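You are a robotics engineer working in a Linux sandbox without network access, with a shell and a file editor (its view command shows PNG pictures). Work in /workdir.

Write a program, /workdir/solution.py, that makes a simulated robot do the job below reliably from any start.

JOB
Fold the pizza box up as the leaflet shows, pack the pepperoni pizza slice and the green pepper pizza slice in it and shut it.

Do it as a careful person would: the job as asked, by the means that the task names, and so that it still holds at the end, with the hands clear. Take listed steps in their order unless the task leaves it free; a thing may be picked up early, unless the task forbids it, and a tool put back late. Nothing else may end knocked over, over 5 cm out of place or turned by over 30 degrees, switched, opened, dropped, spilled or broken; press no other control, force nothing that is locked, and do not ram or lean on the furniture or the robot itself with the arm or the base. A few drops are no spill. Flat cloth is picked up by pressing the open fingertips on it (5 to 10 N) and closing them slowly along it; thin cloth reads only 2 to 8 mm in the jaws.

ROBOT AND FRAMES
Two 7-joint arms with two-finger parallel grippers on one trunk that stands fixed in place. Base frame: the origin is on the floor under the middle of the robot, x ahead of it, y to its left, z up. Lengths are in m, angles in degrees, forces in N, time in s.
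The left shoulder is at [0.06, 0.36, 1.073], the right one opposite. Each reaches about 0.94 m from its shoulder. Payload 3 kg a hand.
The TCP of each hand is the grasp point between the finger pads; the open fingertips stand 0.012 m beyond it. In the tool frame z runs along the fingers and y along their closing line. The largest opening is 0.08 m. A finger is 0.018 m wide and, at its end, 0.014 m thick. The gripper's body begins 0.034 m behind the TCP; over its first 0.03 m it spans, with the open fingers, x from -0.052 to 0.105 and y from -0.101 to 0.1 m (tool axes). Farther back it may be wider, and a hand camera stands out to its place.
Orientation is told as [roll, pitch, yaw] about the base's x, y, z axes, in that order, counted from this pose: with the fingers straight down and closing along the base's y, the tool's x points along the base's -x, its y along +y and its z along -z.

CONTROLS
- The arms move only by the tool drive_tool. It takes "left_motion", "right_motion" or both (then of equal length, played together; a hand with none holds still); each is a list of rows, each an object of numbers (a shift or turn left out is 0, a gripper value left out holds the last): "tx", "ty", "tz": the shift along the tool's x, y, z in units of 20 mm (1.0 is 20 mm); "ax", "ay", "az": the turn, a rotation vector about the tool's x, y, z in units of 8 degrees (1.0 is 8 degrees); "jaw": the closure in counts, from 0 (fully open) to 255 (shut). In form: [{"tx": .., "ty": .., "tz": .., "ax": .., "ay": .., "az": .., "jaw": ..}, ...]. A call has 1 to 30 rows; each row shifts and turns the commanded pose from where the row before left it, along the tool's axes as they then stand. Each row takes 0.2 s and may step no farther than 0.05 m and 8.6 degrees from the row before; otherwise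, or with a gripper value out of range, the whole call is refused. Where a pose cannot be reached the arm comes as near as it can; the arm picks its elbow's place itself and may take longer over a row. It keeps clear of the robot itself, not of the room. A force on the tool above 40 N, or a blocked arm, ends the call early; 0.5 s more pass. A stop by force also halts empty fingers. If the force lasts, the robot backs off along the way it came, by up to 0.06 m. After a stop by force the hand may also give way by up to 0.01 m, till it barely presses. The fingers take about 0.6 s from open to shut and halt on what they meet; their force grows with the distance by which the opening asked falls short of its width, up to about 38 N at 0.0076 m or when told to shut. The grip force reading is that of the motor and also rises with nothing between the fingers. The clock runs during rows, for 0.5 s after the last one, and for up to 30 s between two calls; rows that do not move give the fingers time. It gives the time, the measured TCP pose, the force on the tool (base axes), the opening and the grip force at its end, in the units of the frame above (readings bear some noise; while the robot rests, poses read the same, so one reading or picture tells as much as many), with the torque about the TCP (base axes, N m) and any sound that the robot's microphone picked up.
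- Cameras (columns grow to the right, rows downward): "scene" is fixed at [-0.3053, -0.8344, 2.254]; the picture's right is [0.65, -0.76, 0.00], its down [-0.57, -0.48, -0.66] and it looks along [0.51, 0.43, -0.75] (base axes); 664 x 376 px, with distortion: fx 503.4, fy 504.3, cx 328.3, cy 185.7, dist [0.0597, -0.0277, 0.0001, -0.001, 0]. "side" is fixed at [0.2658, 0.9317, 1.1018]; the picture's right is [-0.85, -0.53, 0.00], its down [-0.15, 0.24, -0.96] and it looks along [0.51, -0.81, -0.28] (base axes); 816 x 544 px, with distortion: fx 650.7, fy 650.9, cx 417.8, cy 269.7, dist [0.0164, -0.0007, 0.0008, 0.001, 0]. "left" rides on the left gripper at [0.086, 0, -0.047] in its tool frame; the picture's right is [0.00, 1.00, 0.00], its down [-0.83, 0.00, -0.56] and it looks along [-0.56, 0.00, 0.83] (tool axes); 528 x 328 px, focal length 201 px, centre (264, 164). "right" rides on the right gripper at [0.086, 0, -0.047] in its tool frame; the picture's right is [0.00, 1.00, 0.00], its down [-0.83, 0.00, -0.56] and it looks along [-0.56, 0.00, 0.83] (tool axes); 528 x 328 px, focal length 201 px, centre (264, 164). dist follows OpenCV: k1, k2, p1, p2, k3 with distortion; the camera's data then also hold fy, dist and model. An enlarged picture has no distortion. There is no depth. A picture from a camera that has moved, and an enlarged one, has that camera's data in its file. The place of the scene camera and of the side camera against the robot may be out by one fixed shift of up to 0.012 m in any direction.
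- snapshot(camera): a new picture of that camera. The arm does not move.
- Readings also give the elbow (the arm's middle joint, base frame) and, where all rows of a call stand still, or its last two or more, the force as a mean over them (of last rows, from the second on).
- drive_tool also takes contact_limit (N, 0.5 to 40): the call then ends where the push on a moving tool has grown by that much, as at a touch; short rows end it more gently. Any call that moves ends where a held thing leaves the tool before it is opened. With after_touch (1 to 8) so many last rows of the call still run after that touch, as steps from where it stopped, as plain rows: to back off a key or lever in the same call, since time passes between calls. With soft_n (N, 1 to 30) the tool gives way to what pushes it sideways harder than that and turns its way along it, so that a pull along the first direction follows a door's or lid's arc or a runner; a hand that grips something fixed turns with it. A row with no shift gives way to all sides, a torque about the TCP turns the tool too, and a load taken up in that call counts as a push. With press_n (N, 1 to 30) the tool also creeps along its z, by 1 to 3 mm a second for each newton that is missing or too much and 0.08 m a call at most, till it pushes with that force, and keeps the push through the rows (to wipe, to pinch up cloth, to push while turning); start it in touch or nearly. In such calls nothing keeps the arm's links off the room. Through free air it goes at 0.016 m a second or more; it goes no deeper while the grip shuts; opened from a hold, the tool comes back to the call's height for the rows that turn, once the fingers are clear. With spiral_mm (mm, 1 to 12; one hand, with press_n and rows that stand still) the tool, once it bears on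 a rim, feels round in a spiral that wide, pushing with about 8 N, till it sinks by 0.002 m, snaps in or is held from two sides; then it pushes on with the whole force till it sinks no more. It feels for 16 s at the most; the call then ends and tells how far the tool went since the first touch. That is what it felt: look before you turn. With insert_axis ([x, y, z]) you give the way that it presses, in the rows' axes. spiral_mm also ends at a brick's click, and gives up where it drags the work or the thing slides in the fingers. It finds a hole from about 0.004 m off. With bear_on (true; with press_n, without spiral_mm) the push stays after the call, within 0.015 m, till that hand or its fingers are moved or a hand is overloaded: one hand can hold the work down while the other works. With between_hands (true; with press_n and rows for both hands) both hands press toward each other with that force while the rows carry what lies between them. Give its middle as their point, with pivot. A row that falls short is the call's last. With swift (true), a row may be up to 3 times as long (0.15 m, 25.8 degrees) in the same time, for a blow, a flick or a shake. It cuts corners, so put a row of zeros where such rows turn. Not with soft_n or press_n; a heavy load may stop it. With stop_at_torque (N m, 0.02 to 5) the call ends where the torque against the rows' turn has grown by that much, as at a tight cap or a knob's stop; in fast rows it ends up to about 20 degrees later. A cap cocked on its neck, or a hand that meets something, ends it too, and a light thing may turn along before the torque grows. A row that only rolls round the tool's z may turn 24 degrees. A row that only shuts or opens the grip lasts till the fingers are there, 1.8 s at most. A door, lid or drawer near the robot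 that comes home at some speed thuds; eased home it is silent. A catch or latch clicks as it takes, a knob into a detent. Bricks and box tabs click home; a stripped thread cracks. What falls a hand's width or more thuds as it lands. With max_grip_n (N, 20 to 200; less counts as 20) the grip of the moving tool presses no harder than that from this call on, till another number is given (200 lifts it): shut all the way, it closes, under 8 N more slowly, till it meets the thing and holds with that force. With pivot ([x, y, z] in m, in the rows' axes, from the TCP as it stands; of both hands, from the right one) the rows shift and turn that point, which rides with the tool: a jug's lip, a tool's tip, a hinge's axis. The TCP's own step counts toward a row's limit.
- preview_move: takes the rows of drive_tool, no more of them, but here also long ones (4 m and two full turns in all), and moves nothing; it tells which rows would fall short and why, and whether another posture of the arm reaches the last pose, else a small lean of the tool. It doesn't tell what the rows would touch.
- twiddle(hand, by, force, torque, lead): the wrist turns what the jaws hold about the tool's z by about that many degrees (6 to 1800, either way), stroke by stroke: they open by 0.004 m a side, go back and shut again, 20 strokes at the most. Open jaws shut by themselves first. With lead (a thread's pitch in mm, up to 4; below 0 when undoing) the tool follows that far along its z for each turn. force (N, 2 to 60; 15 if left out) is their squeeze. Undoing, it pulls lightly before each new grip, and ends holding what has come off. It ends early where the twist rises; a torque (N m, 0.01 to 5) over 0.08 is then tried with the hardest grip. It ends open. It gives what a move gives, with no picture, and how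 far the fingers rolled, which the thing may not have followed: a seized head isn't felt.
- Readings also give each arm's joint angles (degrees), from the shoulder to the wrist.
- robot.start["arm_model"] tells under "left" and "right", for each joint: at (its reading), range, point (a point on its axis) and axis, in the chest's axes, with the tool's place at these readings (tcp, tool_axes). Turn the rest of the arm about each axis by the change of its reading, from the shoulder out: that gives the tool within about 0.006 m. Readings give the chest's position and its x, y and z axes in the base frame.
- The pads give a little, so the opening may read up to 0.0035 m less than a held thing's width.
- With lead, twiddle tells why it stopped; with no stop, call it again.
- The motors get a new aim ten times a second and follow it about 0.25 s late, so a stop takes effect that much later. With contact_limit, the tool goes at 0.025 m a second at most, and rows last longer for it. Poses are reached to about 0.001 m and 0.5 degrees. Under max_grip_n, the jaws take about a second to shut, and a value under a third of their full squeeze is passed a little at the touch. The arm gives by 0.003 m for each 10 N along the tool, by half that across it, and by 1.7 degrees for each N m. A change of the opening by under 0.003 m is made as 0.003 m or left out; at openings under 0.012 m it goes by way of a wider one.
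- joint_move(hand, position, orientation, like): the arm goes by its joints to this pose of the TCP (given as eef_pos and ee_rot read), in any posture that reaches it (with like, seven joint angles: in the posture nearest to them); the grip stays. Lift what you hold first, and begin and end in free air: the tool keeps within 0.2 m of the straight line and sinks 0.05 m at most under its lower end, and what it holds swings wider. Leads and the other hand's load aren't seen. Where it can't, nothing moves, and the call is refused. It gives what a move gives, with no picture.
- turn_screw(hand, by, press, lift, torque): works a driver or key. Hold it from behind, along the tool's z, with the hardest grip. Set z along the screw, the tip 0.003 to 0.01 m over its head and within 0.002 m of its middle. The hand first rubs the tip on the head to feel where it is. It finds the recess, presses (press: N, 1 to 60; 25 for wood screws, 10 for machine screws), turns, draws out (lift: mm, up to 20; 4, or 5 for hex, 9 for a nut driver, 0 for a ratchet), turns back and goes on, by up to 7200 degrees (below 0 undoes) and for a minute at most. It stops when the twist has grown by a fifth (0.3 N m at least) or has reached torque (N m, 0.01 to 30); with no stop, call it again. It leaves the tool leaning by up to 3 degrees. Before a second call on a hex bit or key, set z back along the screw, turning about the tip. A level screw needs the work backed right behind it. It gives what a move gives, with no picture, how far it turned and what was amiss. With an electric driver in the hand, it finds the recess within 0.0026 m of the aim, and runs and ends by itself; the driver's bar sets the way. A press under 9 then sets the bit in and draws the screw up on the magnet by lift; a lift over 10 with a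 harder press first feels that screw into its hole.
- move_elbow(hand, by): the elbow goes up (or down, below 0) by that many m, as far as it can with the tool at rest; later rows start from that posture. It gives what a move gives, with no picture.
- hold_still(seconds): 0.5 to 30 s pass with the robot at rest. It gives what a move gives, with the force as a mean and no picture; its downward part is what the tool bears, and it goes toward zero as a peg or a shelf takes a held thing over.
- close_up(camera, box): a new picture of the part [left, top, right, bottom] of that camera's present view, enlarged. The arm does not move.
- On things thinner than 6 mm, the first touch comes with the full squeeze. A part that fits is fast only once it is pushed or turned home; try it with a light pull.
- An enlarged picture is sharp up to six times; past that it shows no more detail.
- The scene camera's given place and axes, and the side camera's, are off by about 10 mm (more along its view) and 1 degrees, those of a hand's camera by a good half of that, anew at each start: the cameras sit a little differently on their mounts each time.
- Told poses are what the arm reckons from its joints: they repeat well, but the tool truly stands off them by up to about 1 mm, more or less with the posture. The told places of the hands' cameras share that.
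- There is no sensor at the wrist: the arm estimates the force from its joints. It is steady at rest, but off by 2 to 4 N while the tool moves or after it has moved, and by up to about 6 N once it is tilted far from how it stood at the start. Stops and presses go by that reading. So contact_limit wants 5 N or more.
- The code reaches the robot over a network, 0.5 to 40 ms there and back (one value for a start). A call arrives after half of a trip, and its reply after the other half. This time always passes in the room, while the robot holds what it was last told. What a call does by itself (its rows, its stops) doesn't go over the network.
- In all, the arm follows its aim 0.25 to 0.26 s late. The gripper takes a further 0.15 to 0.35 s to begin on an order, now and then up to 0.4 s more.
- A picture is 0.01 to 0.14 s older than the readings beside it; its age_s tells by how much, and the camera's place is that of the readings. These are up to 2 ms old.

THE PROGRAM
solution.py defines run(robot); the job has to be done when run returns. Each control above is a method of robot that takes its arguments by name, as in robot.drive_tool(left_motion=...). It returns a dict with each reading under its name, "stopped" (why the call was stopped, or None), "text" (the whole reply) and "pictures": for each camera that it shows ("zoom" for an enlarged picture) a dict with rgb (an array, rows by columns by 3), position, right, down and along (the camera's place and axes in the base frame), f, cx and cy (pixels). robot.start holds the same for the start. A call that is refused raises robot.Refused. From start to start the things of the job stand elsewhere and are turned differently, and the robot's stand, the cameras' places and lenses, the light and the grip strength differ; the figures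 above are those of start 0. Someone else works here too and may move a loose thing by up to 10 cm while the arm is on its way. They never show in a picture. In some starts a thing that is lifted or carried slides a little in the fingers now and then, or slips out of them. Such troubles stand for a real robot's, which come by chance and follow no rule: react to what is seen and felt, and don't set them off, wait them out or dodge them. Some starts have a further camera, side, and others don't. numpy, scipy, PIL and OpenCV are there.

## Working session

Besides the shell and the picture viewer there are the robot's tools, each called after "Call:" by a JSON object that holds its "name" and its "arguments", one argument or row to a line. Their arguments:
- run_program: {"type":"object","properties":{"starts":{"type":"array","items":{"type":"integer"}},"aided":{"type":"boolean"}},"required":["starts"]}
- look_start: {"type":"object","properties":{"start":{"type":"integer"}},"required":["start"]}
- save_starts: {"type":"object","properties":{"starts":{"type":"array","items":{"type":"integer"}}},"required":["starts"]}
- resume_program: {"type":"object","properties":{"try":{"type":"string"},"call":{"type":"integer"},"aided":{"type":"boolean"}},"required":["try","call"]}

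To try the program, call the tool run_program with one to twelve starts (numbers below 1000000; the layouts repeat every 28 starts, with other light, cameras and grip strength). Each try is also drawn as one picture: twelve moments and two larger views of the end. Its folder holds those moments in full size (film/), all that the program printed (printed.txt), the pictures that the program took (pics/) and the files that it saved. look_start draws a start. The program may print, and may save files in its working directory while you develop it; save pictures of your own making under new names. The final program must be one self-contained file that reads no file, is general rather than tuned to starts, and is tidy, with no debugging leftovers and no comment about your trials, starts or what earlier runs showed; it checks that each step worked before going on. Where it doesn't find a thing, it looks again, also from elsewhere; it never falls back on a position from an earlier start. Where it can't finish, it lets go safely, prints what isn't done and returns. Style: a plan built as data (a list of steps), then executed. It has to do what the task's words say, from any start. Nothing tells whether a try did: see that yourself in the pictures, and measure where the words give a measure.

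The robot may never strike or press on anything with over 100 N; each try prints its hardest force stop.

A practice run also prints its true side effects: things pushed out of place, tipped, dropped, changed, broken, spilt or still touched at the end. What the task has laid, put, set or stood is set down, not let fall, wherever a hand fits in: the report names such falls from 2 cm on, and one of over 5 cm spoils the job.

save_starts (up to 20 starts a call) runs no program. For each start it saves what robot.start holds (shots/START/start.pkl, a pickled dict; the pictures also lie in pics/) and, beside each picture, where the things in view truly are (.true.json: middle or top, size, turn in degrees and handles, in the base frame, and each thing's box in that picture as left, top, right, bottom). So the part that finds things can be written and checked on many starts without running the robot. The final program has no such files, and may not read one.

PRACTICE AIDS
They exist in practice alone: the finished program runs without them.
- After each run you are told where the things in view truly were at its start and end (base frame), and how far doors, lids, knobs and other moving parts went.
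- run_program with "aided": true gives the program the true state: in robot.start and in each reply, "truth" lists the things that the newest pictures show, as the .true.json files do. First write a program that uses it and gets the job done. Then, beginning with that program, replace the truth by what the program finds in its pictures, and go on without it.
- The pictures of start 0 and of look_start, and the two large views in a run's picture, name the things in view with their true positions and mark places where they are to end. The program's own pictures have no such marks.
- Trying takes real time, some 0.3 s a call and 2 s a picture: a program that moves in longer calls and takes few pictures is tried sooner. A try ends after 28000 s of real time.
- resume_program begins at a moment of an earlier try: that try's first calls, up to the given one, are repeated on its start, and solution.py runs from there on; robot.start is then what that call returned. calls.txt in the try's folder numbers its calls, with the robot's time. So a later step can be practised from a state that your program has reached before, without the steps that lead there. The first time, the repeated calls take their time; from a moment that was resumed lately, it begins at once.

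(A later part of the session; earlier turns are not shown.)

```bash
cd /workdir; cat src/b_box.py; cat dev/ops.py
```

```text
# The flat blank in the box's axes. Each panel: its parent, a point on its crease, the way it extends, its outline.
def mirrored(half):
    return half + [(-u, v) for u, v in reversed(half)]


PANELS = {
    "base": (None, (0, 0), None, mirrored([(91.5, -96.5), (91.5, 96.5)])),
    "front wall": ("base", (0, -96.5), -V, mirrored([(93, -96.5), (93, -144.5)])),
    "wall top": ("front wall", (0, -144.5), -V, mirrored([(89, -144.5), (89, -151.3)])),
    "inner wall": ("wall top", (0, -151.3), -V,
                   mirrored([(89, -151.3), (86, -198), (66, -198), (64, -200.5), (32, -200.5), (30, -198)])),
    "back wall": ("base", (0, 96.5), V, mirrored([(93, 96.5), (93, 144.7)])),
    "lid": ("back wall", (0, 144.7), V, mirrored([(87, 144.7), (87, 327.7)])),
    "flap": ("lid", (0, 327.7), V, mirrored([(82, 327.7), (70, 367)])),
}
for SIGN, NAME in ((-1, "left"), (1, "right")):
    for PART, PARENT, CREASE, WAY, OUTLINE in (
            ("side", "base", (91.5, 0), SIGN * U, [(91.5, -93.2), (139.5, -93.2), (139.5, 93.2), (91.5, 93.2)]),
            ("front ear", NAME + " side", (115, -93.2), -V, [(95, -93.2), (137.5, -93.2), (137.5, -131), (128, -151), (95, -151)]),
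            ("back ear", NAME + " side", (115, 93.2), V, [(95, 93.2), (137.5, 93.2), (137.5, 128), (128, 147), (95, 147)]),
            ("wing", "lid", (87, 240), SIGN * U, [(87, 148), (97, 153), (106, 160), (114, 170), (121, 182), (125.5, 195), (125.5, 305), (87, 320)])):
        PANELS[NAME + " " + PART] = (PARENT, (SIGN * CREASE[0], CREASE[1]), WAY, [(SIGN * u, v) for u, v in OUTLINE])


def panel(box, name, folds):
    """The axes that carry the flat blank's coordinates of a panel to where it stands with these folds."""
    parent, crease, way, _ = PANELS[name]
    if parent is None:
        return box
    return panel(box, parent, folds).turned(vec(*crease, 1.5), np.cross(way, Z), folds.get(name, 0.0))
DEBUG=False
def touch(r,h,pose,hover=10):
    r.move(h,pose.shifted(Z*hover)); r.move(h,pose.shifted(Z*2.5),step=4)
    r.move(h,pose.shifted(r.give(h,-6*Z)-Z),step=1.2)
    return pose.shifted(Z*(r.pose(h).p[2]-pose.p[2]))
def hold(r,h,B,at,R,gap,N,high=90):
    sp=lowest(R,gap)
    r.travel(h,B.pose((*at[:2],high),R,sp,gap))
    p=touch(r,h,B.pose(at,R,sp))
    r.move(h,p.shifted(r.give(h,-N*Z)),step=2); return p
def letgo(r,h,hp,up=80):
    r.move(h,hp.shifted(Z*2),step=4); r.shift(h,Z*up)
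def lift_side(r,B,s,hp,K='left',F='right',N=11,v=10,top=60,lean=15):
    R=grip(-90,(V,s*1),(U,-lean)); sp=(9,-s*24,12); gap=20
    r.travel(K,B.pose((s*146,v,60),R,sp,gap))
    p=touch(r,K,B.pose((s*144,v,0),R,sp)); z=B.local(p.p+p.R@sp)[2]
    r.move(K,B.pose((s*141,v,z+0.1),R,sp),step=2)
    r.settle(K,B.pose((s*141,v,z+0.1),R,sp)); r.st(K,'near')
    off=r.aim[K].p-r.pose(K).p
    def at(th,n,t=0):
        d=B.way(s*cos(th),0,sin(th)); nn=B.way(-s*sin(th),0,cos(th))
        return B.pose((s*(91.5+48*cos(th)),v,z+0.1+48*sin(th)-max(0,th-35)*0.1),R,sp).shifted(off+r.give(K,-n*d+t*nn))
    r.play({K:r.line(K,[at(0,N,-1)],1),F:r.aim[F].towards(hp.shifted(r.give(F,-22*Z+B.way(s*N*0.4,0,0))),0.4,8)}); r.st(K,'push')
    r.play({K:[at(2,N,2),at(6,N,4),at(12,N,5),at(20,N,5),at(28,N,5),at(36,N*.9,5)]+[at(a,8,5) for a in range(44,top+1,8)]}); r.st(K,'lift')
    r.look("up")
    r.play({K:[at(a,0,0) for a in range(top-8,top//2-5,-8)]})
    r.shift(K,B.way(s*15,0,0)); r.shift(K,B.way(0,0,50))
def side_pose(B,s,th,v,R,sp,rad=38):
    if th<90: P=(91.5+48*cos(th)+1.5*sin(th),max(1,1.5+48*sin(th)-11))
    else:
        rr=37+(rad-37)*min(1,(th-90)/30); P=(91.5+rr*cos(th)+1.5*sin(th),1.5+rr*sin(th)-1.5*cos(th))
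    return B.pose((s*P[0],v,P[1]),R,sp)
def fold_side(r,B,s,a0,top,K='left',v=65,lean=0,wait=0,first=True,extra=0):
    R=grip(-90,(U,-lean)); sp=(0,-s*24,12)
    at=lambda th,t: side_pose(B,s,th,v,R,sp).shifted(r.give(K,t*B.way(-s*sin(th),0,cos(th))))
    if first:
        p=at(a0,0).shifted(B.way(s*6,0,0))
        r.travel(K,p.shifted(Z*50,20)); r.move(K,p,step=15)
    r.play({K:r.line(K,[at(a,6+(extra*max(0,a-127)/33)) for a in np.linspace(a0+5,top,int((top-a0)/7))],8)}); r.st(K,'fold')
    if wait: r.call('hold_still',seconds=wait)
    r.look('over')
    r.play({K:r.line(K,[at(a,0) for a in np.linspace(top-5,top/2-12,10)],8)})
    r.look('rest')


TIP=np.array([(x,y,0) for x in(-9,9) for y in(-14,14)],float)
def ear_pose(B,s,e,beta,R,alpha=84,rad=36,z=13):
    up=vec(s*cos(alpha),0,sin(alpha)); inw=vec(-s*sin(alpha),0,cos(alpha))
    along=e*V*cos(beta)+inw*sin(beta); n=-e*V*sin(beta)+inw*cos(beta)
    P=vec(s*91.5,e*93.2,1.5)+up*(z-1.5)+rad*along-(1.5+((TIP@R.T)@n).max())*n
    P[2]=z+rad*along[2]
    return B.pose(P,R),B.way(*n)
def fold_ear(r,B,h,s,e,top=145,wait=8,b0=-20,alpha=84):
    R=grip(0 if s<0 else 180,(U,-e*17),(V,s*7))
    at=lambda b,t=0:(lambda p,n:p.shifted(r.give(h,t*n)))(*ear_pose(B,s,e,b,R,alpha))
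    p=at(b0); r.travel(h,p.shifted(Z*55,0)); r.move(h,p,step=15)
    r.play({h:r.line(h,[at(b,1.2) for b in np.linspace(b0+8,top,18)],10)}); r.st(h,'ear')
    if wait: r.call('hold_still',seconds=wait)
    r.look('earover')
    r.play({h:r.line(h,[at(b) for b in np.linspace(top-8,top/2-5,7)],12)})
    r.shift(h,Z*55); r.look('earrest')
def lift_front(r,B,F,u=0,N=7,L=102.5,top=80):
    R=grip(180,(U,-1)); gap=20; sp=(0,-24,12)
    r.travel(F,B.pose((u,-102.5-L,60),R,sp,gap))
    p=touch(r,F,B.pose((u,-101.5-L,0),R,sp)); z=B.local(p.p+p.R@sp)[2]
    r.move(F,B.pose((u,-98-L,z+0.1),R,sp),step=2)
    r.settle(F,B.pose((u,-98-L,z+0.1),R,sp)); r.st(F,'near')
    off=r.aim[F].p-r.pose(F).p
    def at(th,n,t=0):
        d=B.way(0,-cos(th),sin(th)); nn=B.way(0,sin(th),cos(th))
        l=L-min(0.17*th,5)
        return B.pose((u,-96.5-l*cos(th)-1.5*sin(th),z+0.1+l*sin(th)-np.clip((th-35)*0.3,0,10)),R,sp).shifted(off+r.give(F,-n*d+t*nn))
    r.move(F,at(0,N,-1),step=1); r.st(F,'push')
    r.play({F:[at(a,N,min(a,2.5)) for a in np.arange(0.5,20,1.3)]+[at(a,N*min(1,(100-a)/60),2.5) for a in range(22,top+1,4)]}); r.st(F,'lift')
    r.call('hold_still',seconds=5)
    r.look('up')
    r.play({F:[at(a,0,0) for a in range(top-7,top//2-8,-8)]})
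    r.shift(F,B.way(0,-15,30)); r.look('rest')
def pinch_side(r,B,K,v=70):
    R=grip(-90,(U,-15))
    r.travel(K,B.pose((-88,v,100),R,gap=40)); r.move(K,B.pose((-89,v,28),R),step=15)
    r.move(K,B.pose((-91.5,v,28),R,gap=0)); r.call('hold_still',seconds=1); r.st(K,'pinch')
    r.shift(K,r.give(K,-12*Z),step=2); r.st(K,'press')
def roll_front(r,B,F,u=-45,g=56,lean=15,a0=38):
    R=grip(180,(U,lean)); toe=vec(0,-g/2-14,12); heel=vec(0,-g/2,12); mid=(toe+heel)/2
    def on(H,d,n,rad,t=0):
        h=max((R@(c-mid))@n for c in(toe,heel))
        return B.pose(H+rad*d-(1.5+h)*n,R,mid).shifted(r.give(F,t*B.way(*n)))
    up=lambda th,t=0: on(vec(u,-96.5,1.5),vec(0,-cos(th),sin(th)),vec(0,sin(th),cos(th)),90,t)
    over=lambda f,t=0: on(vec(u,-96.5-7*f/90,49.5),vec(0,sin(f),cos(f)),vec(0,cos(f),-sin(f)),41,t)
    p=up(a0); r.travel(F,p.shifted(B.way(0,-10,30),g)); r.move(F,p,step=15)
    r.move(F,*[up(a,2) for a in range(a0+6,91,8)],*[over(f,5) for f in range(8,91,8)],step=10); r.st(F,'over'); r.look('over',(0,-90,40),110,('side',))
    def jaws(hv,hz,ov,l):
        gap=(hv-ov)/cos(l); return B.pose((u,hv,hz),grip(180,(U,l)),(0,-gap/2,12),gap).shifted(r.give(F,-4*Z))
    S=[(-68,52,-68-g*cos(lean),lean),(-72,42,-112,12),(-63,38,-101,10),(-65,28,-99,6),(-73,22,-99,3),(-81,20,-99,0)]
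    for a,b in zip(S,S[1:]):
        a,b=vec(*a),vec(*b); n=max(2,int(round(abs((a[0]-a[2])-(b[0]-b[2]))/4)))
        P=[]
        for k in range(1,n+1):
            gap=jaws(*(a+(b-a)*k/n)).gap
            for j in (2,1,0):
                p=jaws(*(a+(b-a)*(k-j/3)/n)); p.gap=gap; P.append(p)
        r.play({F:P}); r.st(F,'s'); r.look('s',(0,-90,40),110,('side',))
    r.shift(F,0*Z,0); r.call('hold_still',seconds=1); r.st(F,'shut'); r.look('shut',(0,-90,40),110,('side',))
def front(r,B,F,u=-50,N=10,L=104.5):
    RR=lambda l: grip(180,(U,l)); toe=lambda g: vec(0,-g/2-14,12); sp=toe(20); R=RR(-1)
    r.travel(F,B.pose((u,-102.5-L,60),R,sp,20))
    p=touch(r,F,B.pose((u,-101.5-L,0),R,sp)); z=B.local(p.p+p.R@sp)[2]
    r.move(F,B.pose((u,-98-L,z+0.1),R,sp),step=2)
    r.settle(F,B.pose((u,-98-L,z+0.1),R,sp)); r.st(F,'near')
    off=r.aim[F].p-r.pose(F).p
    def at(th,n,t=0):
        d=B.way(0,-cos(th),sin(th)); nn=B.way(0,sin(th),cos(th)); l=L-min(0.12*th,1.5)-np.clip((th-45)*0.4,0,12)
        return B.pose((u,-96.5-l*cos(th)-1.5*sin(th),z+0.1+l*sin(th)),RR(np.clip((th-6)*1.2,-1,22)),sp).shifted(off+r.give(F,-n*d+t*nn))
    r.move(F,at(0,0,-3),at(0,N+3,-3),step=1); r.st(F,'push')
    flat=lambda *a: Pose(at(*a).p+at(*a).R@sp-at(0,0).R@sp,at(0,0).R)
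    r.play({F:[flat(a,N+3,min(a,2.5)) for a in np.arange(0.5,22,1.3)]+[flat(22,N+3,2.5)]*8}); r.st(F,'stroke'); r.look('stroke')
    r.play({F:[flat(a,n,0) for a,n in((18,8),(14,6),(10,3),(7,-2),(4,-4),(0,-3))]}); r.look('back')
    r.move(F,at(0,-2,-3),at(0,N,-3),step=1); r.st(F,'push')
    r.play({F:[at(a,N,min(a,2.5)) for a in np.arange(0.5,20,1.3)]+[at(a,N*np.clip((70-a)/50,0,1),2.5) for a in range(22,47,4)]}); r.st(F,'lift'); r.look('l45',(0,-90,40),110,('side',))
    r.play({F:[at(a,N*np.clip((70-a)/50,0,1),2.5) for a in range(50,91,4)]}); r.st(F,'up'); r.look('l90',(0,-90,40),110,('side',))
    def steps(S,make):
        P=[]
        for a,b in zip(S,S[1:]):
            a,b=vec(*a),vec(*b); n=max(1,int(round(abs(make(*a).gap-make(*b).gap)/4)),int(np.linalg.norm(make(*a).p-make(*b).p)/12))
            for k in range(1,n+1):
                gap=make(*(a+(b-a)*k/n)).gap
                for j in (2,1,0):
                    p=make(*(a+(b-a)*(k-j/3)/n)); p.gap=gap; P.append(p)
        return P
    tp=lambda v,z,g,l: B.pose((u,v,z),RR(l),toe(g),g)
    r.play({F:steps([(-97,93,20,22),(-78,88,40,30),(-61,76,58,38)],tp)}); r.st(F,'over'); r.look('over',(0,-90,40),110,('side',))
    def jaws(ov,oz,g,l): return B.pose((u,ov,oz),RR(l),(0,g/2,12),g)
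    S=[(-118,32,58,38),(-98,38,42,38),(-98,38,42,18),(-98,37,42,0),(-98.5,28,38,0),(-99,20,30,0),(-99,13,22,0),(-99,11,16,0)]
    for a,b in zip(S,S[1:]):
        r.play({F:r.line(F,steps([a,b],jaws),10,4)}); r.st(F,'s'); r.look('s',(0,-90,40),110,('side',))
    r.shift(F,0*Z,0); r.call('hold_still',seconds=1); r.st(F,'shut'); r.look('shut',(0,-90,40),110,('side',))
    for l in(6,12,0):
        p=jaws(-98.5,12,14,l); p.gap=None
        r.move(F,p,angle=2); r.st(F,l); r.look('rock',(0,-90,40),110,('side',))
def fold_panel(r,B,h,H,o,L,R,sp,gap,top,wait,N=11,hp=None,F='right',FN=25,key=None):
    H=vec(*H); o=vec(*o)
    P=lambda a,z: B.pose(H+o*a+Z*z,R,sp)
    p=P(L+6,60); p.gap=gap; r.travel(h,p)
    p=touch(r,h,P(L+4.5,0)); z=B.local(p.p+p.R@sp)[2]
    r.move(h,P(L+1.5,z+0.1),step=2); r.settle(h,P(L+1.5,z+0.1)); r.st(h,'near')
    off=r.aim[h].p-r.pose(h).p
    def at(th,n,t=0):
        d=B.way(*(o*cos(th)+Z*sin(th))); nn=B.way(*(Z*cos(th)-o*sin(th))); rr=0.8*L
        if th<90: q=P(L*cos(th)+1.5*sin(th)*(th>55),z+0.1+min(L*sin(th),rr))
        else: q=P(rr*cos(th)+1.5*sin(th),z+1.5+rr*sin(th)-1.5*cos(th))
        return q.shifted(off+r.give(h,-n*d+t*nn))
    paths={h:r.line(h,[at(0,0,-2),at(0,N,-2)],1)}
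    if hp: paths[F]=r.aim[F].towards(hp.shifted(r.give(F,-FN*Z+B.way(*o)*N*0.4)),0.6,8)
    r.play(paths); r.st(h,'push')
    r.play({h:[at(a,N,min(a,5)) for a in (1,2,4,6,9,12,16,20,24,28,32,36,40,45,50)]}); r.st(h,'lift'); r.look('l50',(0,230,20))
    if key and r.ang(key)<35: raise SystemExit
    r.play({h:[at(a,N*np.clip((80-a)/30,0,1),6) for a in np.linspace(56,top,int((top-56)/6))]}); r.st(h,'over')
    r.call('hold_still',seconds=wait); r.look('over',(0,230,20))
    r.play({h:r.line(h,[at(a,0,0) for a in np.linspace(top-5,top*0.6-18,10)],8)})
    r.shift(h,B.way(*(o*4+Z*50))); r.look('rest',(0,230,20))
class Crimp:
    """One finger bears on the card inside a crease while the other folds the panel outside it."""
    def __init__(c,r,B,h,H,o,yaw,key):
        c.r,c.B,c.h,c.H,c.o,c.key=r,B,h,vec(*H),vec(*o),key; c.R0=grip(yaw); c.sy=np.sign(c.R0[:,1]@c.o); c.axis=np.cross(c.o,Z); c.off=0*Z; c.dR=np.eye(3)
    def pose(c,x,z,gap):
        a=min(np.degrees(np.arcsin((z-2.5)/gap)),np.degrees(np.arcsin((z-0.9)/(gap+13.6))))
        return c.B.pose(c.H+c.o*x+Z*z,turn(c.axis,a)@c.R0,(0,c.sy*gap/2,12))
    def seat(c,x,z,P):
        r,h=c.r,c.h; c.P=P
        want=c.pose(x,z,80)
        r.move(h,want.shifted(Z*20,80)); p=touch(r,h,want,8)
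        tilt=turn(c.B.way(*c.axis),1.7*P*0.03)
        r.move(h,Pose(p.p+r.give(h,-P*Z),tilt@p.R),step=2)
        now=r.pose(h); c.dR=r.aim[h].R@now.R.T
        r.move(h,Pose(r.aim[h].p+(want.p-now.p)*(1,1,0),c.dR@want.R))
        c.st('seat')
        c.off=r.aim[h].p-want.p; c.dR=r.aim[h].R@want.R.T; c.at=(x,z,80); c.ask=80
    def now(c):
        r,h=c.r,c.h; p=r.pose(h); g=r.gap(h); L=lambda y:(lambda q:np.array([(q-c.H)@c.o,q[2]]))(c.B.local(p.p+p.R@vec(0,c.sy*y,12)))
        return L(g/2),L(-g/2),g
    def st(c,tag):
        r,h=c.r,c.h; t,q,g=c.now()
        r.zoom('scene',c.B.point(*c.H),120); r.true()
        print('  ',r.n,tag,'toe',t,'heel',q,'F',np.array([r.force(h)@c.B.way(*c.o),r.force(h)[2]]),'T %.2f'%(np.array(r.read[h+'_torque'])@c.B.way(*c.axis)),'ask %.1f w %.1f %.1f'%(r.aim[h].gap or 0,g,r.read[h+'_grip_force']),r.ang(c.key),c.B.local(r.B.origin)[:2])
    def go(c,x,z,short,tag='',n=3):
        r,h=c.r,c.h; heel=c.now()[1]
        g=np.hypot(x-heel[0],z-heel[1]); c.ask=min(c.ask,g-short); P=[]
        c.off=c.off+r.give(h,-Z*np.clip(c.P-r.force(h)[2],-6,6)*0.5)
        for k in range(1,n+1):
            p=c.pose(*(vec(*c.at)+(vec(x,z,g)-c.at)*k/n)); P.append(Pose(p.p+c.off,c.dR@p.R,c.ask))
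        c.at=(x,z,g); ok=r.play({h:P}); c.st(tag); return ok
    def leave(c):
        r,h=c.r,c.h; p=r.pose(h); r.move(h,p.shifted(Z*1.5),step=3)
def crimp(r,B,h,H,o,yaw,L,top,wait,key,P=24,where=(0,230,20),G=11):
    c=Crimp(r,B,h,H,o,yaw,key)
    r.travel(h,c.pose(L+3,0,80).shifted(Z*70))
    c.seat(L+2.5,0,14); short=1
    c.go(L,0,short,'grab'); c.P=P; c.off=c.off+r.give(h,-6*Z)
    for t in (2,3,6,12,17,22,27,32,37,42,47,52,57):
        N=r.read[h+'_grip_force']
        short=np.clip(short+np.clip((G-N)/3.5,-1.5,1.8),3.3,9)
        c.go(L*cos(t)-1.0,L*sin(t),short,'t%d'%t,n=2)
    r.call('hold_still',seconds=2)
    g=r.gap(h); p=c.pose(L*cos(30)+3,18,g+12); r.move(h,Pose(p.p+c.off,c.dR@p.R,g+12),step=4)
    c.leave(); r.shift(h,Z*10,80); c.B=B=r.look('mid',where,120); th0=r.ang(key)
    o=vec(*o); rr=0.72*L
    def at(t,push=0):
        if t<90: x,z=L*cos(t)+1.5*sin(t),min(5+max(0,L*(sin(t)-sin(th0))),rr+1.5)
        else: x,z=rr*cos(t)+1.5*sin(t),1.5+rr*sin(t)-1.5*cos(t)
        return B.pose(c.H+o*x+Z*z,c.R0,(0,c.sy*40,12)).shifted(r.give(h,push*B.way(*(Z*cos(t)-o*sin(t)))))
    r.move(h,at(th0).shifted(B.way(*o)*4+Z*8),at(th0).shifted(B.way(*o)*4),step=8)
    r.play({h:r.line(h,[at(t,6) for t in np.linspace(th0+4,top,int((top-th0)/6))],8)}); c.st('over')
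    r.call('hold_still',seconds=wait); r.look('over',where,120)
    r.play({h:r.line(h,[at(t) for t in np.linspace(top-5,0.6*top-18,10)],8)}); r.shift(h,Z*50); r.look('rest',where,120)
def raise_lid(r,B,K,N=5,top=93):
    R=grip(-90,(U,-12)); sp=vec(-9,0,12); L=232.7
    P=lambda v,z: B.pose((0,v,z),R,sp)
    r.move(K,P(96.5+L+6,60).shifted(0*Z,50),P(96.5+L+4,2),step=15); r.settle(K,P(96.5+L+4,1.2))
    def at(t,n):
        low=np.clip((t-8)*0.5,0,16); d=B.way(0,cos(t),sin(t))
        return P(96.5+L*cos(t)+1.5*sin(t)-low*0.21*(t<78),1.2+L*sin(t)-low).shifted(r.give(K,-n*d))
    r.move(K,at(0,N),step=1.5); r.st(K,'push')
    for a,b in((0,12),(12,30),(30,60),(60,top)):
        r.play({K:[at(t,N*np.clip((50-t)/25,0,1)) for t in np.linspace(a,b,13)[1:]]}); r.st(K,b); r.look('lid',(0,120,90),220)
def lid_pose(B,psi,R,sp,rad=168,back=0):
    d=vec(0,-sin(psi),cos(psi)); n=vec(0,cos(psi),sin(psi))
    return B.pose(vec(0,96.5,49.7)+rad*d+(1.5+back)*n,R,sp)
def pack(r,B,F,name,v,ask):
    r.zoom('scene',1000*np.array(r.T[name]['centre']) if name in r.T else vec(700,-300,760),200); t=r.T[name]
    S=Frame((*(1000*np.array(t['centre'][:2])),752),t['yaw']); yaw=min((-90,90),key=lambda y:abs(wrap(S.yaw+y-40)))
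    R=grip(yaw); r.travel(F,S.pose((0,0,70),R,gap=76)); r.move(F,S.pose((0,0,4),R),step=15); r.settle(F,S.pose((0,0,4),R))
    for g in ask:
        r.shift(F,0*Z,g); r.call('hold_still',seconds=0.6); r.st(F,'ask %.1f'%g,S)
    r.shift(F,Z*30,step=5); r.zoom('scene',r.pose(F).p,100); print(r.T[name]); r.call('hold_still',seconds=0.6); r.st(F,'up',S)
    r.shift(F,Z*70)
    R=grip(0 if abs(wrap(S.yaw+yaw))<90 else 180)
    r.move(F,B.pose((0,v,100),R),step=25,angle=6); r.move(F,B.pose((0,v,14),R),step=12); r.move(F,B.pose((0,v,7.3),R),step=3); r.st(F,'down')
    r.shift(F,0*Z,60); r.shift(F,Z*90,step=20); r.look('packed'); print(r.T[name])
def carry(r,h,pose,step,angle=6):
    for k in range(6):
        if r.move(h,pose,step=step,angle=angle): return
        r.st(h,'stopped')
        if 'held thing' not in r.read['stopped']: break
    raise SystemExit
def pack(r,B,F,name,v,ask):
    r.zoom('scene',vec(700,-300,760),200); t=r.T[name]
    S=Frame((*(1000*np.array(t['centre'][:2])),752),t['yaw']); yaw=min((-90,90),key=lambda y:abs(wrap(S.yaw+y-40)))
    R=grip(yaw); r.travel(F,S.pose((0,0,70),R,gap=76)); r.move(F,S.pose((0,0,4),R),step=15); r.settle(F,S.pose((0,0,4),R))
    for g in ask:
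        r.shift(F,0*Z,g); r.call('hold_still',seconds=0.6); r.st(F,'ask %.1f'%g,S)
    carry(r,F,S.pose((0,0,30),R),5); r.st(F,'up',S)
    carry(r,F,S.pose((0,0,100),R),15)
    R=grip(0 if abs(wrap(S.yaw+yaw))<90 else 180)
    carry(r,F,B.pose((0,v,100),R),25); carry(r,F,B.pose((0,v,14),R),12); carry(r,F,B.pose((0,v,7.6),R),3); r.st(F,'down')
    r.shift(F,0*Z,59); r.shift(F,Z*90,step=20); r.look('packed'); print(r.T[name])
def swing_lid(r,B,K,s=1,top=45,at=240):
    def P(t,gap=None):
        d=vec(0,cos(t),sin(t)); n=vec(0,-sin(t),cos(t))
        return B.pose(vec(s*87,96.5,1.5)+(at-96.5)*d+16*n,grip(-90,(U,t-20)),gap=gap)
    r.travel(K,P(0,36).shifted(Z*60)); r.move(K,P(0),step=15); r.move(K,P(0,0)); r.call('hold_still',seconds=1); r.st(K,'pinch')
    r.play({K:[P(t) for t in np.arange(3,top+1,3)]}); r.call('hold_still',seconds=4); r.look('swung',(0,150,60),200)
    r.play({K:[P(t) for t in np.linspace(top,top*0.45,5)]}); r.shift(K,0*Z,30); r.shift(K,-r.aim[K].R[:,2]*50); r.look('rest',(0,150,60),200)
def push_lid(r,B,K,t0,top=92):
    R=grip(-90,(U,-25)); sp=vec(-9,0,12); L=232.7
    def at(t,out=0):
        low=np.interp(t,(20,50,90),(20,22,12)); lean=np.interp(t,(20,60,90),(28,15,0))
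        return B.pose((0,96.5+L*cos(t)+1.5*sin(t)-low*np.tan(np.radians(lean))+out,1.5+L*sin(t)-low),grip(-90,(U,-lean)),sp)
    p=at(t0,14); p.gap=50; r.travel(K,p.shifted(B.way(0,40,70))); r.move(K,p,step=15)
    r.play({K:r.line(K,[at(t) for t in np.arange(t0,top+1,3)],15)}); r.st(K,'lid up'); r.look('up',(0,120,90),220)
def overfold(r,B,h,H,o,yaw,L,top,wait,key,where=(0,230,20)):
    c=Crimp(r,B,h,H,o,yaw,key); th0=r.ang(key)
    o=vec(*o); rr=0.72*L
    def at(t,push=0):
        if t<90: x,z=L*cos(t)+1.5*sin(t),min(5+max(0,L*(sin(t)-sin(20))),rr+1.5)
        else: x,z=rr*cos(t)+1.5*sin(t),1.5+rr*sin(t)-1.5*cos(t)
        return B.pose(c.H+o*x+Z*z,c.R0,(0,c.sy*40,12)).shifted(r.give(h,push*B.way(*(Z*cos(t)-o*sin(t)))))
    r.travel(h,at(th0).shifted(B.way(*o)*6+Z*50,80))
    r.move(h,at(th0).shifted(B.way(*o)*6),step=8)
    r.play({h:r.line(h,[at(t,6) for t in np.linspace(th0+4,top,int((top-th0)/6))],8)}); c.st('over')
    r.call('hold_still',seconds=wait); r.look('over',where,120)
    r.play({h:r.line(h,[at(t) for t in np.linspace(top-5,0.6*top-18,10)],8)}); r.shift(h,Z*50); r.look('rest',where,120)
def shut_lid(r,B,K,F):
    r.move(F,r.pose(F)); r.shift(F,0*Z,30); r.shift(F,Z*50); r.shift(F,B.way(0,-150,50))
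    R=grip(-90,(U,60))
    r.travel(F,B.pose((0,-130,70),R,gap=50)); r.move(F,B.pose((0,-103,24),R),step=10); r.st(F,'block')
    B=r.look('free',(0,30,90),200,('scene',))
    R=grip(-90); sp=vec(-9,0,12)
    rad=lambda p: np.interp(p,(0,45,90),(170,140,135))
    for a,b in((3,35),(35,45),(45,55),(55,65),(65,72),(72,78),(78,84),(84,90)):
        ok=r.move(K,*[lid_pose(B,p,R,sp,rad(p)) for p in np.linspace(a,b,6)],step=8); r.st(K,b); r.st(F,b); B=r.look('c%d'%b,(0,30,60),170,('scene',))
        if not ok or np.linalg.norm(r.force(K))>14: break
    r.call('hold_still',seconds=10); r.look('held',(0,30,60),170,('scene',))
    for k in range(3):
        r.shift(K,Z*12,step=3); r.look('free',(0,30,60),170,('scene',))
    r.shift(K,B.way(0,50,130)); r.call('hold_still',seconds=5);r.look('free',(0,30,60),170,('scene',))
```

```bash
cd /workdir; cat dev/ops2.py; cat dev/e22.py; cat dev/hooks.py; cat dev/mk.sh; cat dev/offl.py
```

```text
def folds(r):
    M={'back wall':'back wall','lid':'lid','flap':'lid flap','left wing':'left lid wing','right wing':'right lid wing'}
    return {k:r.ang(v) for k,v in M.items() if v in r.T}
GRAB=lambda B,gap=None,z=28: B.pose((-91.5,-40,z),grip(90,(U,20)),gap=gap)
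def grab_tray(r,B,F):
    r.travel(F,GRAB(B,30,110)); r.move(F,GRAB(B),step=15); r.shift(F,0*Z,0); r.call('hold_still',seconds=1); r.st(F,'pinch')
def press_tray(r,B,F,N=8):
    r.move(F,GRAB(B).shifted(r.give(F,-N*Z)),step=2); r.st(F,'press')
def move_tray(r,B,F,goal):
    n=int(max(abs(goal.yaw-B.yaw)/5,np.linalg.norm(goal.origin-B.origin)/15,1))+1
    ok=r.play({F:r.line(F,[GRAB(Frame(B.origin+(goal.origin-B.origin)*k/n,B.yaw+(goal.yaw-B.yaw)*k/n)).shifted(Z*0.5) for k in range(n+1)])}); r.st(F,'moved',goal)
def raise_lid(r,B,K,F):
    L=270.5; sp=vec(-9,0,12)
    def at(t,out=0):
        low=np.interp(t,(10,50,90),(26,24,18)); lean=np.interp(t,(20,60,90),(30,18,5))
        return B.pose((0,96.5+L*cos(t)+1.5*sin(t)-low*np.tan(np.radians(lean))+out,1.5+L*sin(t)-low),grip(-90,(U,-lean)),sp,50)
    r.travel(K,at(10,40).shifted(Z*60))
    r.play({F:[GRAB(B.turned(vec(0,-98,0),U,a)) for a in range(2,13,2)]}); r.st(F,'tilt'); r.look('tilt',(0,150,40),230,('side','scene')); print(r.T['lid flap']['centre'])
    r.move(K,at(9,30),at(9),step=10)
    r.play({F:[GRAB(B.turned(vec(0,-98,0),U,a)) for a in range(10,-1,-2)]}); press_tray(r,B,F); r.look('under',(0,150,40),230)
    r.play({K:[at(t) for t in np.arange(10,96,3)]}); r.st(K,'up'); r.call('hold_still',seconds=8); r.look('up',(0,120,90),230)
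    r.play({K:[at(t) for t in np.arange(90,42,-5)]}); r.move(K,at(45,40).shifted(Z*40)); r.look('rest',(0,120,90),230)
def pinch_fold(r,B,K,name,at,R,top,f):
    P=lambda a,gap=None: panel(B,name,{**f,name:a}).pose((*at,1.5),R,gap=gap)
    back=lambda p,d: p.shifted(-p.R[:,2]*d)
    r.travel(K,back(P(0,70),70)); r.move(K,P(0),step=15); r.move(K,P(0,0)); r.call('hold_still',seconds=0.8); r.st(K,'pinch')
    for a in (30,60,top):
        r.move(K,*[P(x) for x in np.linspace(a-30 if a<top else 60,a,7)[1:]]); r.st(K,a); r.st('right','')
    r.call('hold_still',seconds=8); r.look('over',(0,150,110),180)
    r.play({K:[P(a) for a in np.linspace(top,0.6*top,7)[1:]]}); r.shift(K,0*Z,30); r.move(K,back(r.aim[K],70),step=20); r.look('rest',(0,150,110),180)
def pack2(r,B,F,name,v,ask=(64,60,56.5,53)):
    r.zoom('scene',vec(700,-300,760),200); t=r.T[name]
    S=Frame((*(1000*np.array(t['centre'][:2])),752),t['yaw']); yaw=min((-90,90),key=lambda y:abs(wrap(S.yaw+y-40)))
    R=grip(yaw); r.travel(F,S.pose((0,0,70),R,gap=76)); r.move(F,S.pose((0,0,4),R),step=15); r.settle(F,S.pose((0,0,4),R))
    for g in ask:
        r.shift(F,0*Z,g); r.call('hold_still',seconds=0.6)
    carry(r,F,S.pose((0,0,30),R),5); r.st(F,'up',S)
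    carry(r,F,S.pose((0,0,100),R),15)
    R=grip(0)
    carry(r,F,B.pose((0,v-20,100),R),25); carry(r,F,B.pose((0,v,60),R),12); carry(r,F,B.pose((0,v,14),R),12); carry(r,F,B.pose((0,v,7.6),R),3); r.st(F,'down')
    r.shift(F,0*Z,59); r.shift(F,Z*50,step=20); r.shift(F,B.way(0,-30,50)); r.look('packed'); print(r.T[name])
def cup(B,s,f,out=0,lam=40,tilt=40,g=40,St=280,cam=1):
    R=turn(V,-s*lam)@turn(U,tilt)@tool(Z,cam*V)
    sy=np.sign(R[0,1])*s
    return panel(B,'lid',f).pose((s*(88.5+out),St,23),R,vec(9*(-cam),sy*g/2,12),gap=g)
HIDE[:]=["ear","front wall","inner","top","side"]
def run(robot):
    r=Rig(robot); r.B=Frame((640,86,740),-3); B=r.look('s'); K,F='left','right'
    r.shift(K,Z*60); r.move(K,r.aim[K].shifted(B.way(0,200,0)))
    grab_tray(r,B,F); B=r.look('held')
    raise_lid(r,B,K,F)
    G=Frame((620,150,740),20); move_tray(r,B,F,G); press_tray(r,G,F); B=r.look('moved',(0,100,90),230)
    f={'back wall':50,'lid':5}
    for s,n in((1,'right wing'),(-1,'left wing')):
        pinch_fold(r,G,K,n,(s*105,290),tool(-(cos(30)*V+s*sin(30)*U),V),97,f)
    pinch_fold(r,G,K,'flap',(5,349),tool(-(cos(20)*V+sin(20)*U),U),113,{'back wall':45,'lid':3})
    r.travel(K,Pose((480,480,1050),grip(0)))
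    G2=Frame((620,150,740),80); move_tray(r,G,F,G2); r.shift(F,0*Z,30); r.shift(F,Z*80); B=r.look('moved',(0,100,90),230)
    pack2(r,r.B,F,'green pepper pizza slice',41)
    pack2(r,r.B,F,'pepperoni pizza slice',-31)

# ---------------- dev only ----------------
import pickle, sys, time
from PIL import Image
_log=open('log.txt','w'); _print=print
def print(*a,**k):
    _print(*a,**k,file=_log); _log.flush()
np.set_printoptions(suppress=True,linewidth=220,precision=1)
def _seg(a,b,n=8): return a+(b-a)*np.linspace(0,1,n)[:,None]
HB=[((-9,9),(-54,54),(-5,12)),((-24,24),(-101,101),(-60,-34)),((-31,31),(-103,103),(-108,-60)),((-53,-28),(-18,18),(-80,-43)),((75,108),(-17,17),(-81,-48))]
def _boxpts(bx,d=12):
    g=[np.linspace(a,b,max(2,int((b-a)/d)+1)) for a,b in bx]
    return np.stack(np.meshgrid(*g),-1).reshape(-1,3)
HP=np.vstack([_boxpts(b) for b in HB[1:]])
def spheres(arm,q):
    P,A,p,R=arm.forward(np.array(q,float)); z=R[:,2]
    S=[np.c_[_seg(P[0],P[2]),[65]*8],np.c_[_seg(P[2],P[3],3),[68]*3],np.c_[_seg(P[3],P[4],10),[58]*10],np.c_[_seg(P[4],p-210*z,3),[55]*3],np.c_[_seg(p-250*z,p-150*z,4),[52,52,48,44]]]
    b=-arm.outward*A[5]; f=(P[3]-P[4])/np.linalg.norm(P[3]-P[4])
    S.append(np.array([[*(P[4]+75*b),55],[*(P[4]+85*b+50*f),40],[*(P[4]+80*b+100*f),35],[*(P[4]+55*b+160*f),40]]))
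    return np.vstack(S),p,R
def boxdist(pts,p,R,gap):
    L=(pts-p)@R; out=[]
    for i,b in enumerate(HB):
        b=np.array(b,float)
        if i==0: b[1]=(-gap/2-24,gap/2+24); b[2]=(-34,12)
        d=np.maximum(b[:,0]-L,L-b[:,1]); out.append(np.linalg.norm(np.maximum(d,0),axis=1)+np.minimum(d.max(1),0))
    return np.min(out,0)
def clearance(rig):
    S={h:spheres(rig.arms[h],rig.read[h+'_joint angles']) for h in HANDS}
    a,b=S['left'][0],S['right'][0]
    arm=(np.linalg.norm(a[:,None,:3]-b[None,:,:3],axis=2)-a[:,3:]-b[:,3]).min()
    hand=1e9
    for h,o in(('left','right'),('right','left')):
        s,p,R=S[h]; s2,p2,R2=S[o]
        hand=min(hand,(boxdist(s2[:,:3],p,R,rig.gap(h))-s2[:,3]).min(),boxdist(HP@R2.T+p2,p,R,rig.gap(h)).min())
    return round(arm),round(hand)
def handclear(P,g):
    out=1e9
    for h,o in(('left','right'),('right','left')):
        z=P[o].R[:,2]; p=P[o].p
        out=min(out,boxdist(HP@P[o].R.T+p,P[h].p,P[h].R,g[h]).min(),(boxdist(_seg(p-250*z,p-150*z,4),P[h].p,P[h].R,g[h])-[52,52,48,44]).min())
    return out
HIDE=[]
_Rig=Rig
class Rig(_Rig):
    def __init__(s,robot):
        s.T={}; s.k=0; s.cams={}; s.n=0; s.stops=0; s.rec=[]; s.robot=robot
        st=dict(robot.start)
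        s.eat(st)
        if 'left_eef_pos' not in st or 'chest position' not in st: st.update(robot.hold_still(seconds=0.5)); s.n+=1
        st.setdefault('arm_model',ARM_MODEL)
        class P: pass
        p=P(); p.start=st
        _Rig.__init__(s,p); s.robot=robot
    def eat(s,r):
        for t in r.get('truth',[]) or []: s.T[t['name'].replace('pizza box ','')]=t; t['n']=s.n
    def call(s,name,**a):
        try: r=_Rig.call(s,name,**a)
        except s.robot.Refused as e:
            print('REFUSED',name,str(e)[:200]); raise
        s.n+=1; s.eat(r)
        if r.get('stopped'):
            print('STOP',s.n,r['stopped'][:200]); s.stops+=1
            if s.stops>25: raise SystemExit
        for l in r['text'].split('\n'):
            if 'out of reach' in l: print('SHORT',s.n,l[:200]); raise SystemExit
            if 'sound' in l or 'heard' in l: print('SOUND',s.n,l[:200])
        if name in('drive_tool','joint_move'):
            c=clearance(s)
            if min(c)<6: print('CLEAR',s.n,c)
        return r
    def play(s,paths,**o):
        n=max(map(len,paths.values())); g={h:s.gap(h) for h in HANDS}; worst=1e9
        for i in range(n):
            P={h:(paths[h][min(i,len(paths[h])-1)] if h in paths else s.aim[h]) for h in HANDS}
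            for h in HANDS: g[h]=g[h] if P[h].gap is None else P[h].gap
            if np.linalg.norm(P['left'].p-P['right'].p)<330: worst=min(worst,handclear(P,g))
        if worst<2: print('ABORT hands would meet',s.n,worst); raise SystemExit
        ok=_Rig.play(s,paths,**o)
        for h in HANDS:
            if ok: s.rec.append((h,s.read[h+'_joint angles'],s.pose(h).p-s.aim[h].p,Rotation.from_matrix(s.pose(h).R@s.aim[h].R.T).as_rotvec(),s.force(h),s.read[h+'_torque']))
        pickle.dump(s.rec,open('rec.pkl','wb'))
        return ok
    def st(s,h,tag='',B=None):
        B=B or s.B; p=s.pose(h)
        print(' ',s.n,tag,h[0],'tip',B.local(p.p+12*p.R[:,2]),'err',(p.p-s.aim[h].p)@B.axes,'F',s.force(h)@B.axes,'w %.1f %.1f'%(s.gap(h),s.read[h+'_grip_force']),'cl',clearance(s))
    def zoom(s,cam,P,rad):
        if cam not in s.cams or cam in HANDS: s.cams[cam]=s.call('snapshot',camera=cam)['pictures'][cam]
        pic=s.cams[cam]
        d=P/1000-pic['position']; z=d@pic['along']
        u=pic['cx']+pic['f']*(d@pic['right'])/z; v=pic['cy']+pic['f']*(d@pic['down'])/z; r=pic['f']*rad/1000/z
        H,W=pic['rgb'].shape[:2]; ru=r*W/H
        return s.call('close_up',camera=cam,box=[int(max(0,u-ru)),int(max(0,v-r)),int(min(W,u+ru)),int(min(H,v+r))])['pictures']['zoom']
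    def save(s,img,tag):
        s.k+=1; Image.fromarray(img).save('v%02d_%s.png'%(s.k,str(tag).replace(' ','')))
    def true(s):
        M={'pizza box':(0,0),'right side':(91.5,0),'left side':(-91.5,0),'front wall':(0,-96.5),'back wall':(0,96.5)}
        n=max(s.T[k]['n'] for k in M if k in s.T)
        ks=[k for k in M if k in s.T and s.T[k]['n']>=n-1]
        if len(ks)<2: return s.B
        A=np.array([M[k] for k in ks]);Q=1000*np.array([s.T[k].get('pivot',s.T[k]['centre'])[:2] for k in ks]);a=A-A.mean(0);q=Q-Q.mean(0)
        th=np.degrees(np.arctan2((a[:,0]*q[:,1]-a[:,1]*q[:,0]).sum(),(a*q).sum()))
        c=Q.mean(0)-turn(Z,th)[:2,:2]@A.mean(0)
        s.B=Frame((*c,740),th)
        return s.B
    def ang(s,k): return s.T[k]['now']
    def look(s,tag,P=(0,0,30),rad=170,cams=('scene',)):
        if not hasattr(s,'B'):
            s.cams['scene']=s.call('snapshot',camera='scene')['pictures']['scene']; s.true()
        for c in cams:
            if c in HANDS: s.save(s.call('snapshot',camera=c)['pictures'][c]['rgb'],tag+c[0])
            else: s.save(s.zoom(c,s.B.point(*P),rad)['rgb'],tag)
        B=s.true(); b=s.T['pizza box']
        print('LOOK',s.n,tag,B.origin[:2],round(B.yaw,1),'t',b['tilt'],b['centre'][2],' '.join('%s=%d%s'%(k.replace('left ','L').replace('right ','R').replace('front ','f').replace('back ','b').replace(' ',''),round(t['now']),'' if t['n']>=s.n-len(cams) else '?') for k,t in sorted(s.T.items()) if "now" in t and abs(t["now"])>1.5 and not any(x in k for x in HIDE)))
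        return B
#!/bin/bash
cd /workdir; cat src/a_base.py src/b_box.py dev/armmodel.txt dev/hooks.py "$@" > solution.py; python3 -m py_compile solution.py
import os; os.makedirs('/tmp/o',exist_ok=True); os.chdir('/tmp/o')
exec(open('/workdir/src/a_base.py').read()+open('/workdir/src/b_box.py').read()+open('/workdir/dev/armmodel.txt').read()+open('/workdir/dev/hooks.py').read())
print=_print
d=pickle.load(open('/workdir/shots/1/start.pkl','rb'))
class _R: start=d
rig=Rig(_R)
def clear2(pl,pr,ql=None,qr=None,sw=15):
    rig.read=dict(d); m=[]
    for h,p,q in(('left',pl,ql),('right',pr,qr)):
        if q is None: q,e=rig.arms[h].posture(p,sw); m.append(round(e,1))
        rig.read[h+'_joint angles']=q; rig.read[h+'_grip_width']=(p.gap or 20)/1000
    return clearance(rig),m
def panelpts(B,folds,names=None,d=6):
    out=[]
    for n,(par,c,w,o) in PANELS.items():
        if names and n not in names: continue
        o=np.array(o,float); P=panel(B,n,folds)
        pts=np.vstack([_seg(a,b,int(np.linalg.norm(a-b)/d)+2) for a,b in zip(o,np.roll(o,-1,0))])
        g=np.stack(np.meshgrid(np.arange(o[:,0].min(),o[:,0].max(),12),np.arange(o[:,1].min(),o[:,1].max(),12)),-1).reshape(-1,2)
        g=g[[cv2.pointPolygonTest(o.astype(np.float32),tuple(map(float,p)),False)>0 for p in g]].reshape(-1,2)
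        pts=np.vstack([pts,g]); out.append(P.origin+np.c_[pts,np.full(len(pts),1.5)]@P.axes.T)
    return np.vstack(out)
def bodydist(pts,pose):
    L=(pts-pose.p)@pose.R; out=[]
    for b in HB[1:]+[((24,80),(-8,8),(-78,-62))]:
        b=np.array(b,float); d=np.maximum(b[:,0]-L,L-b[:,1]); out.append((np.linalg.norm(np.maximum(d,0),axis=1)+np.minimum(d.max(1),0)).min())
    return round(min(out)-1.5)
TRAY={'left side':90,'right side':90,'left front ear':90,'right front ear':90,'left back ear':86,'right back ear':86,'front wall':90,'wall top':85,'inner wall':95}
def trace(h,poses,sw=15):
    q=None; Q=[]; M=[]
    for p in reversed(poses):
        q,m=rig.arms[h].posture(p,sw,q); Q.append(q); M.append(m)
    Q=np.array(Q[::-1]); rg=rig.arms[h].range
    return Q,round(max(M),1),round(float(np.minimum(Q-rg[:,0],rg[:,1]-Q).min())),round(float(Q[:,5].min()))
```

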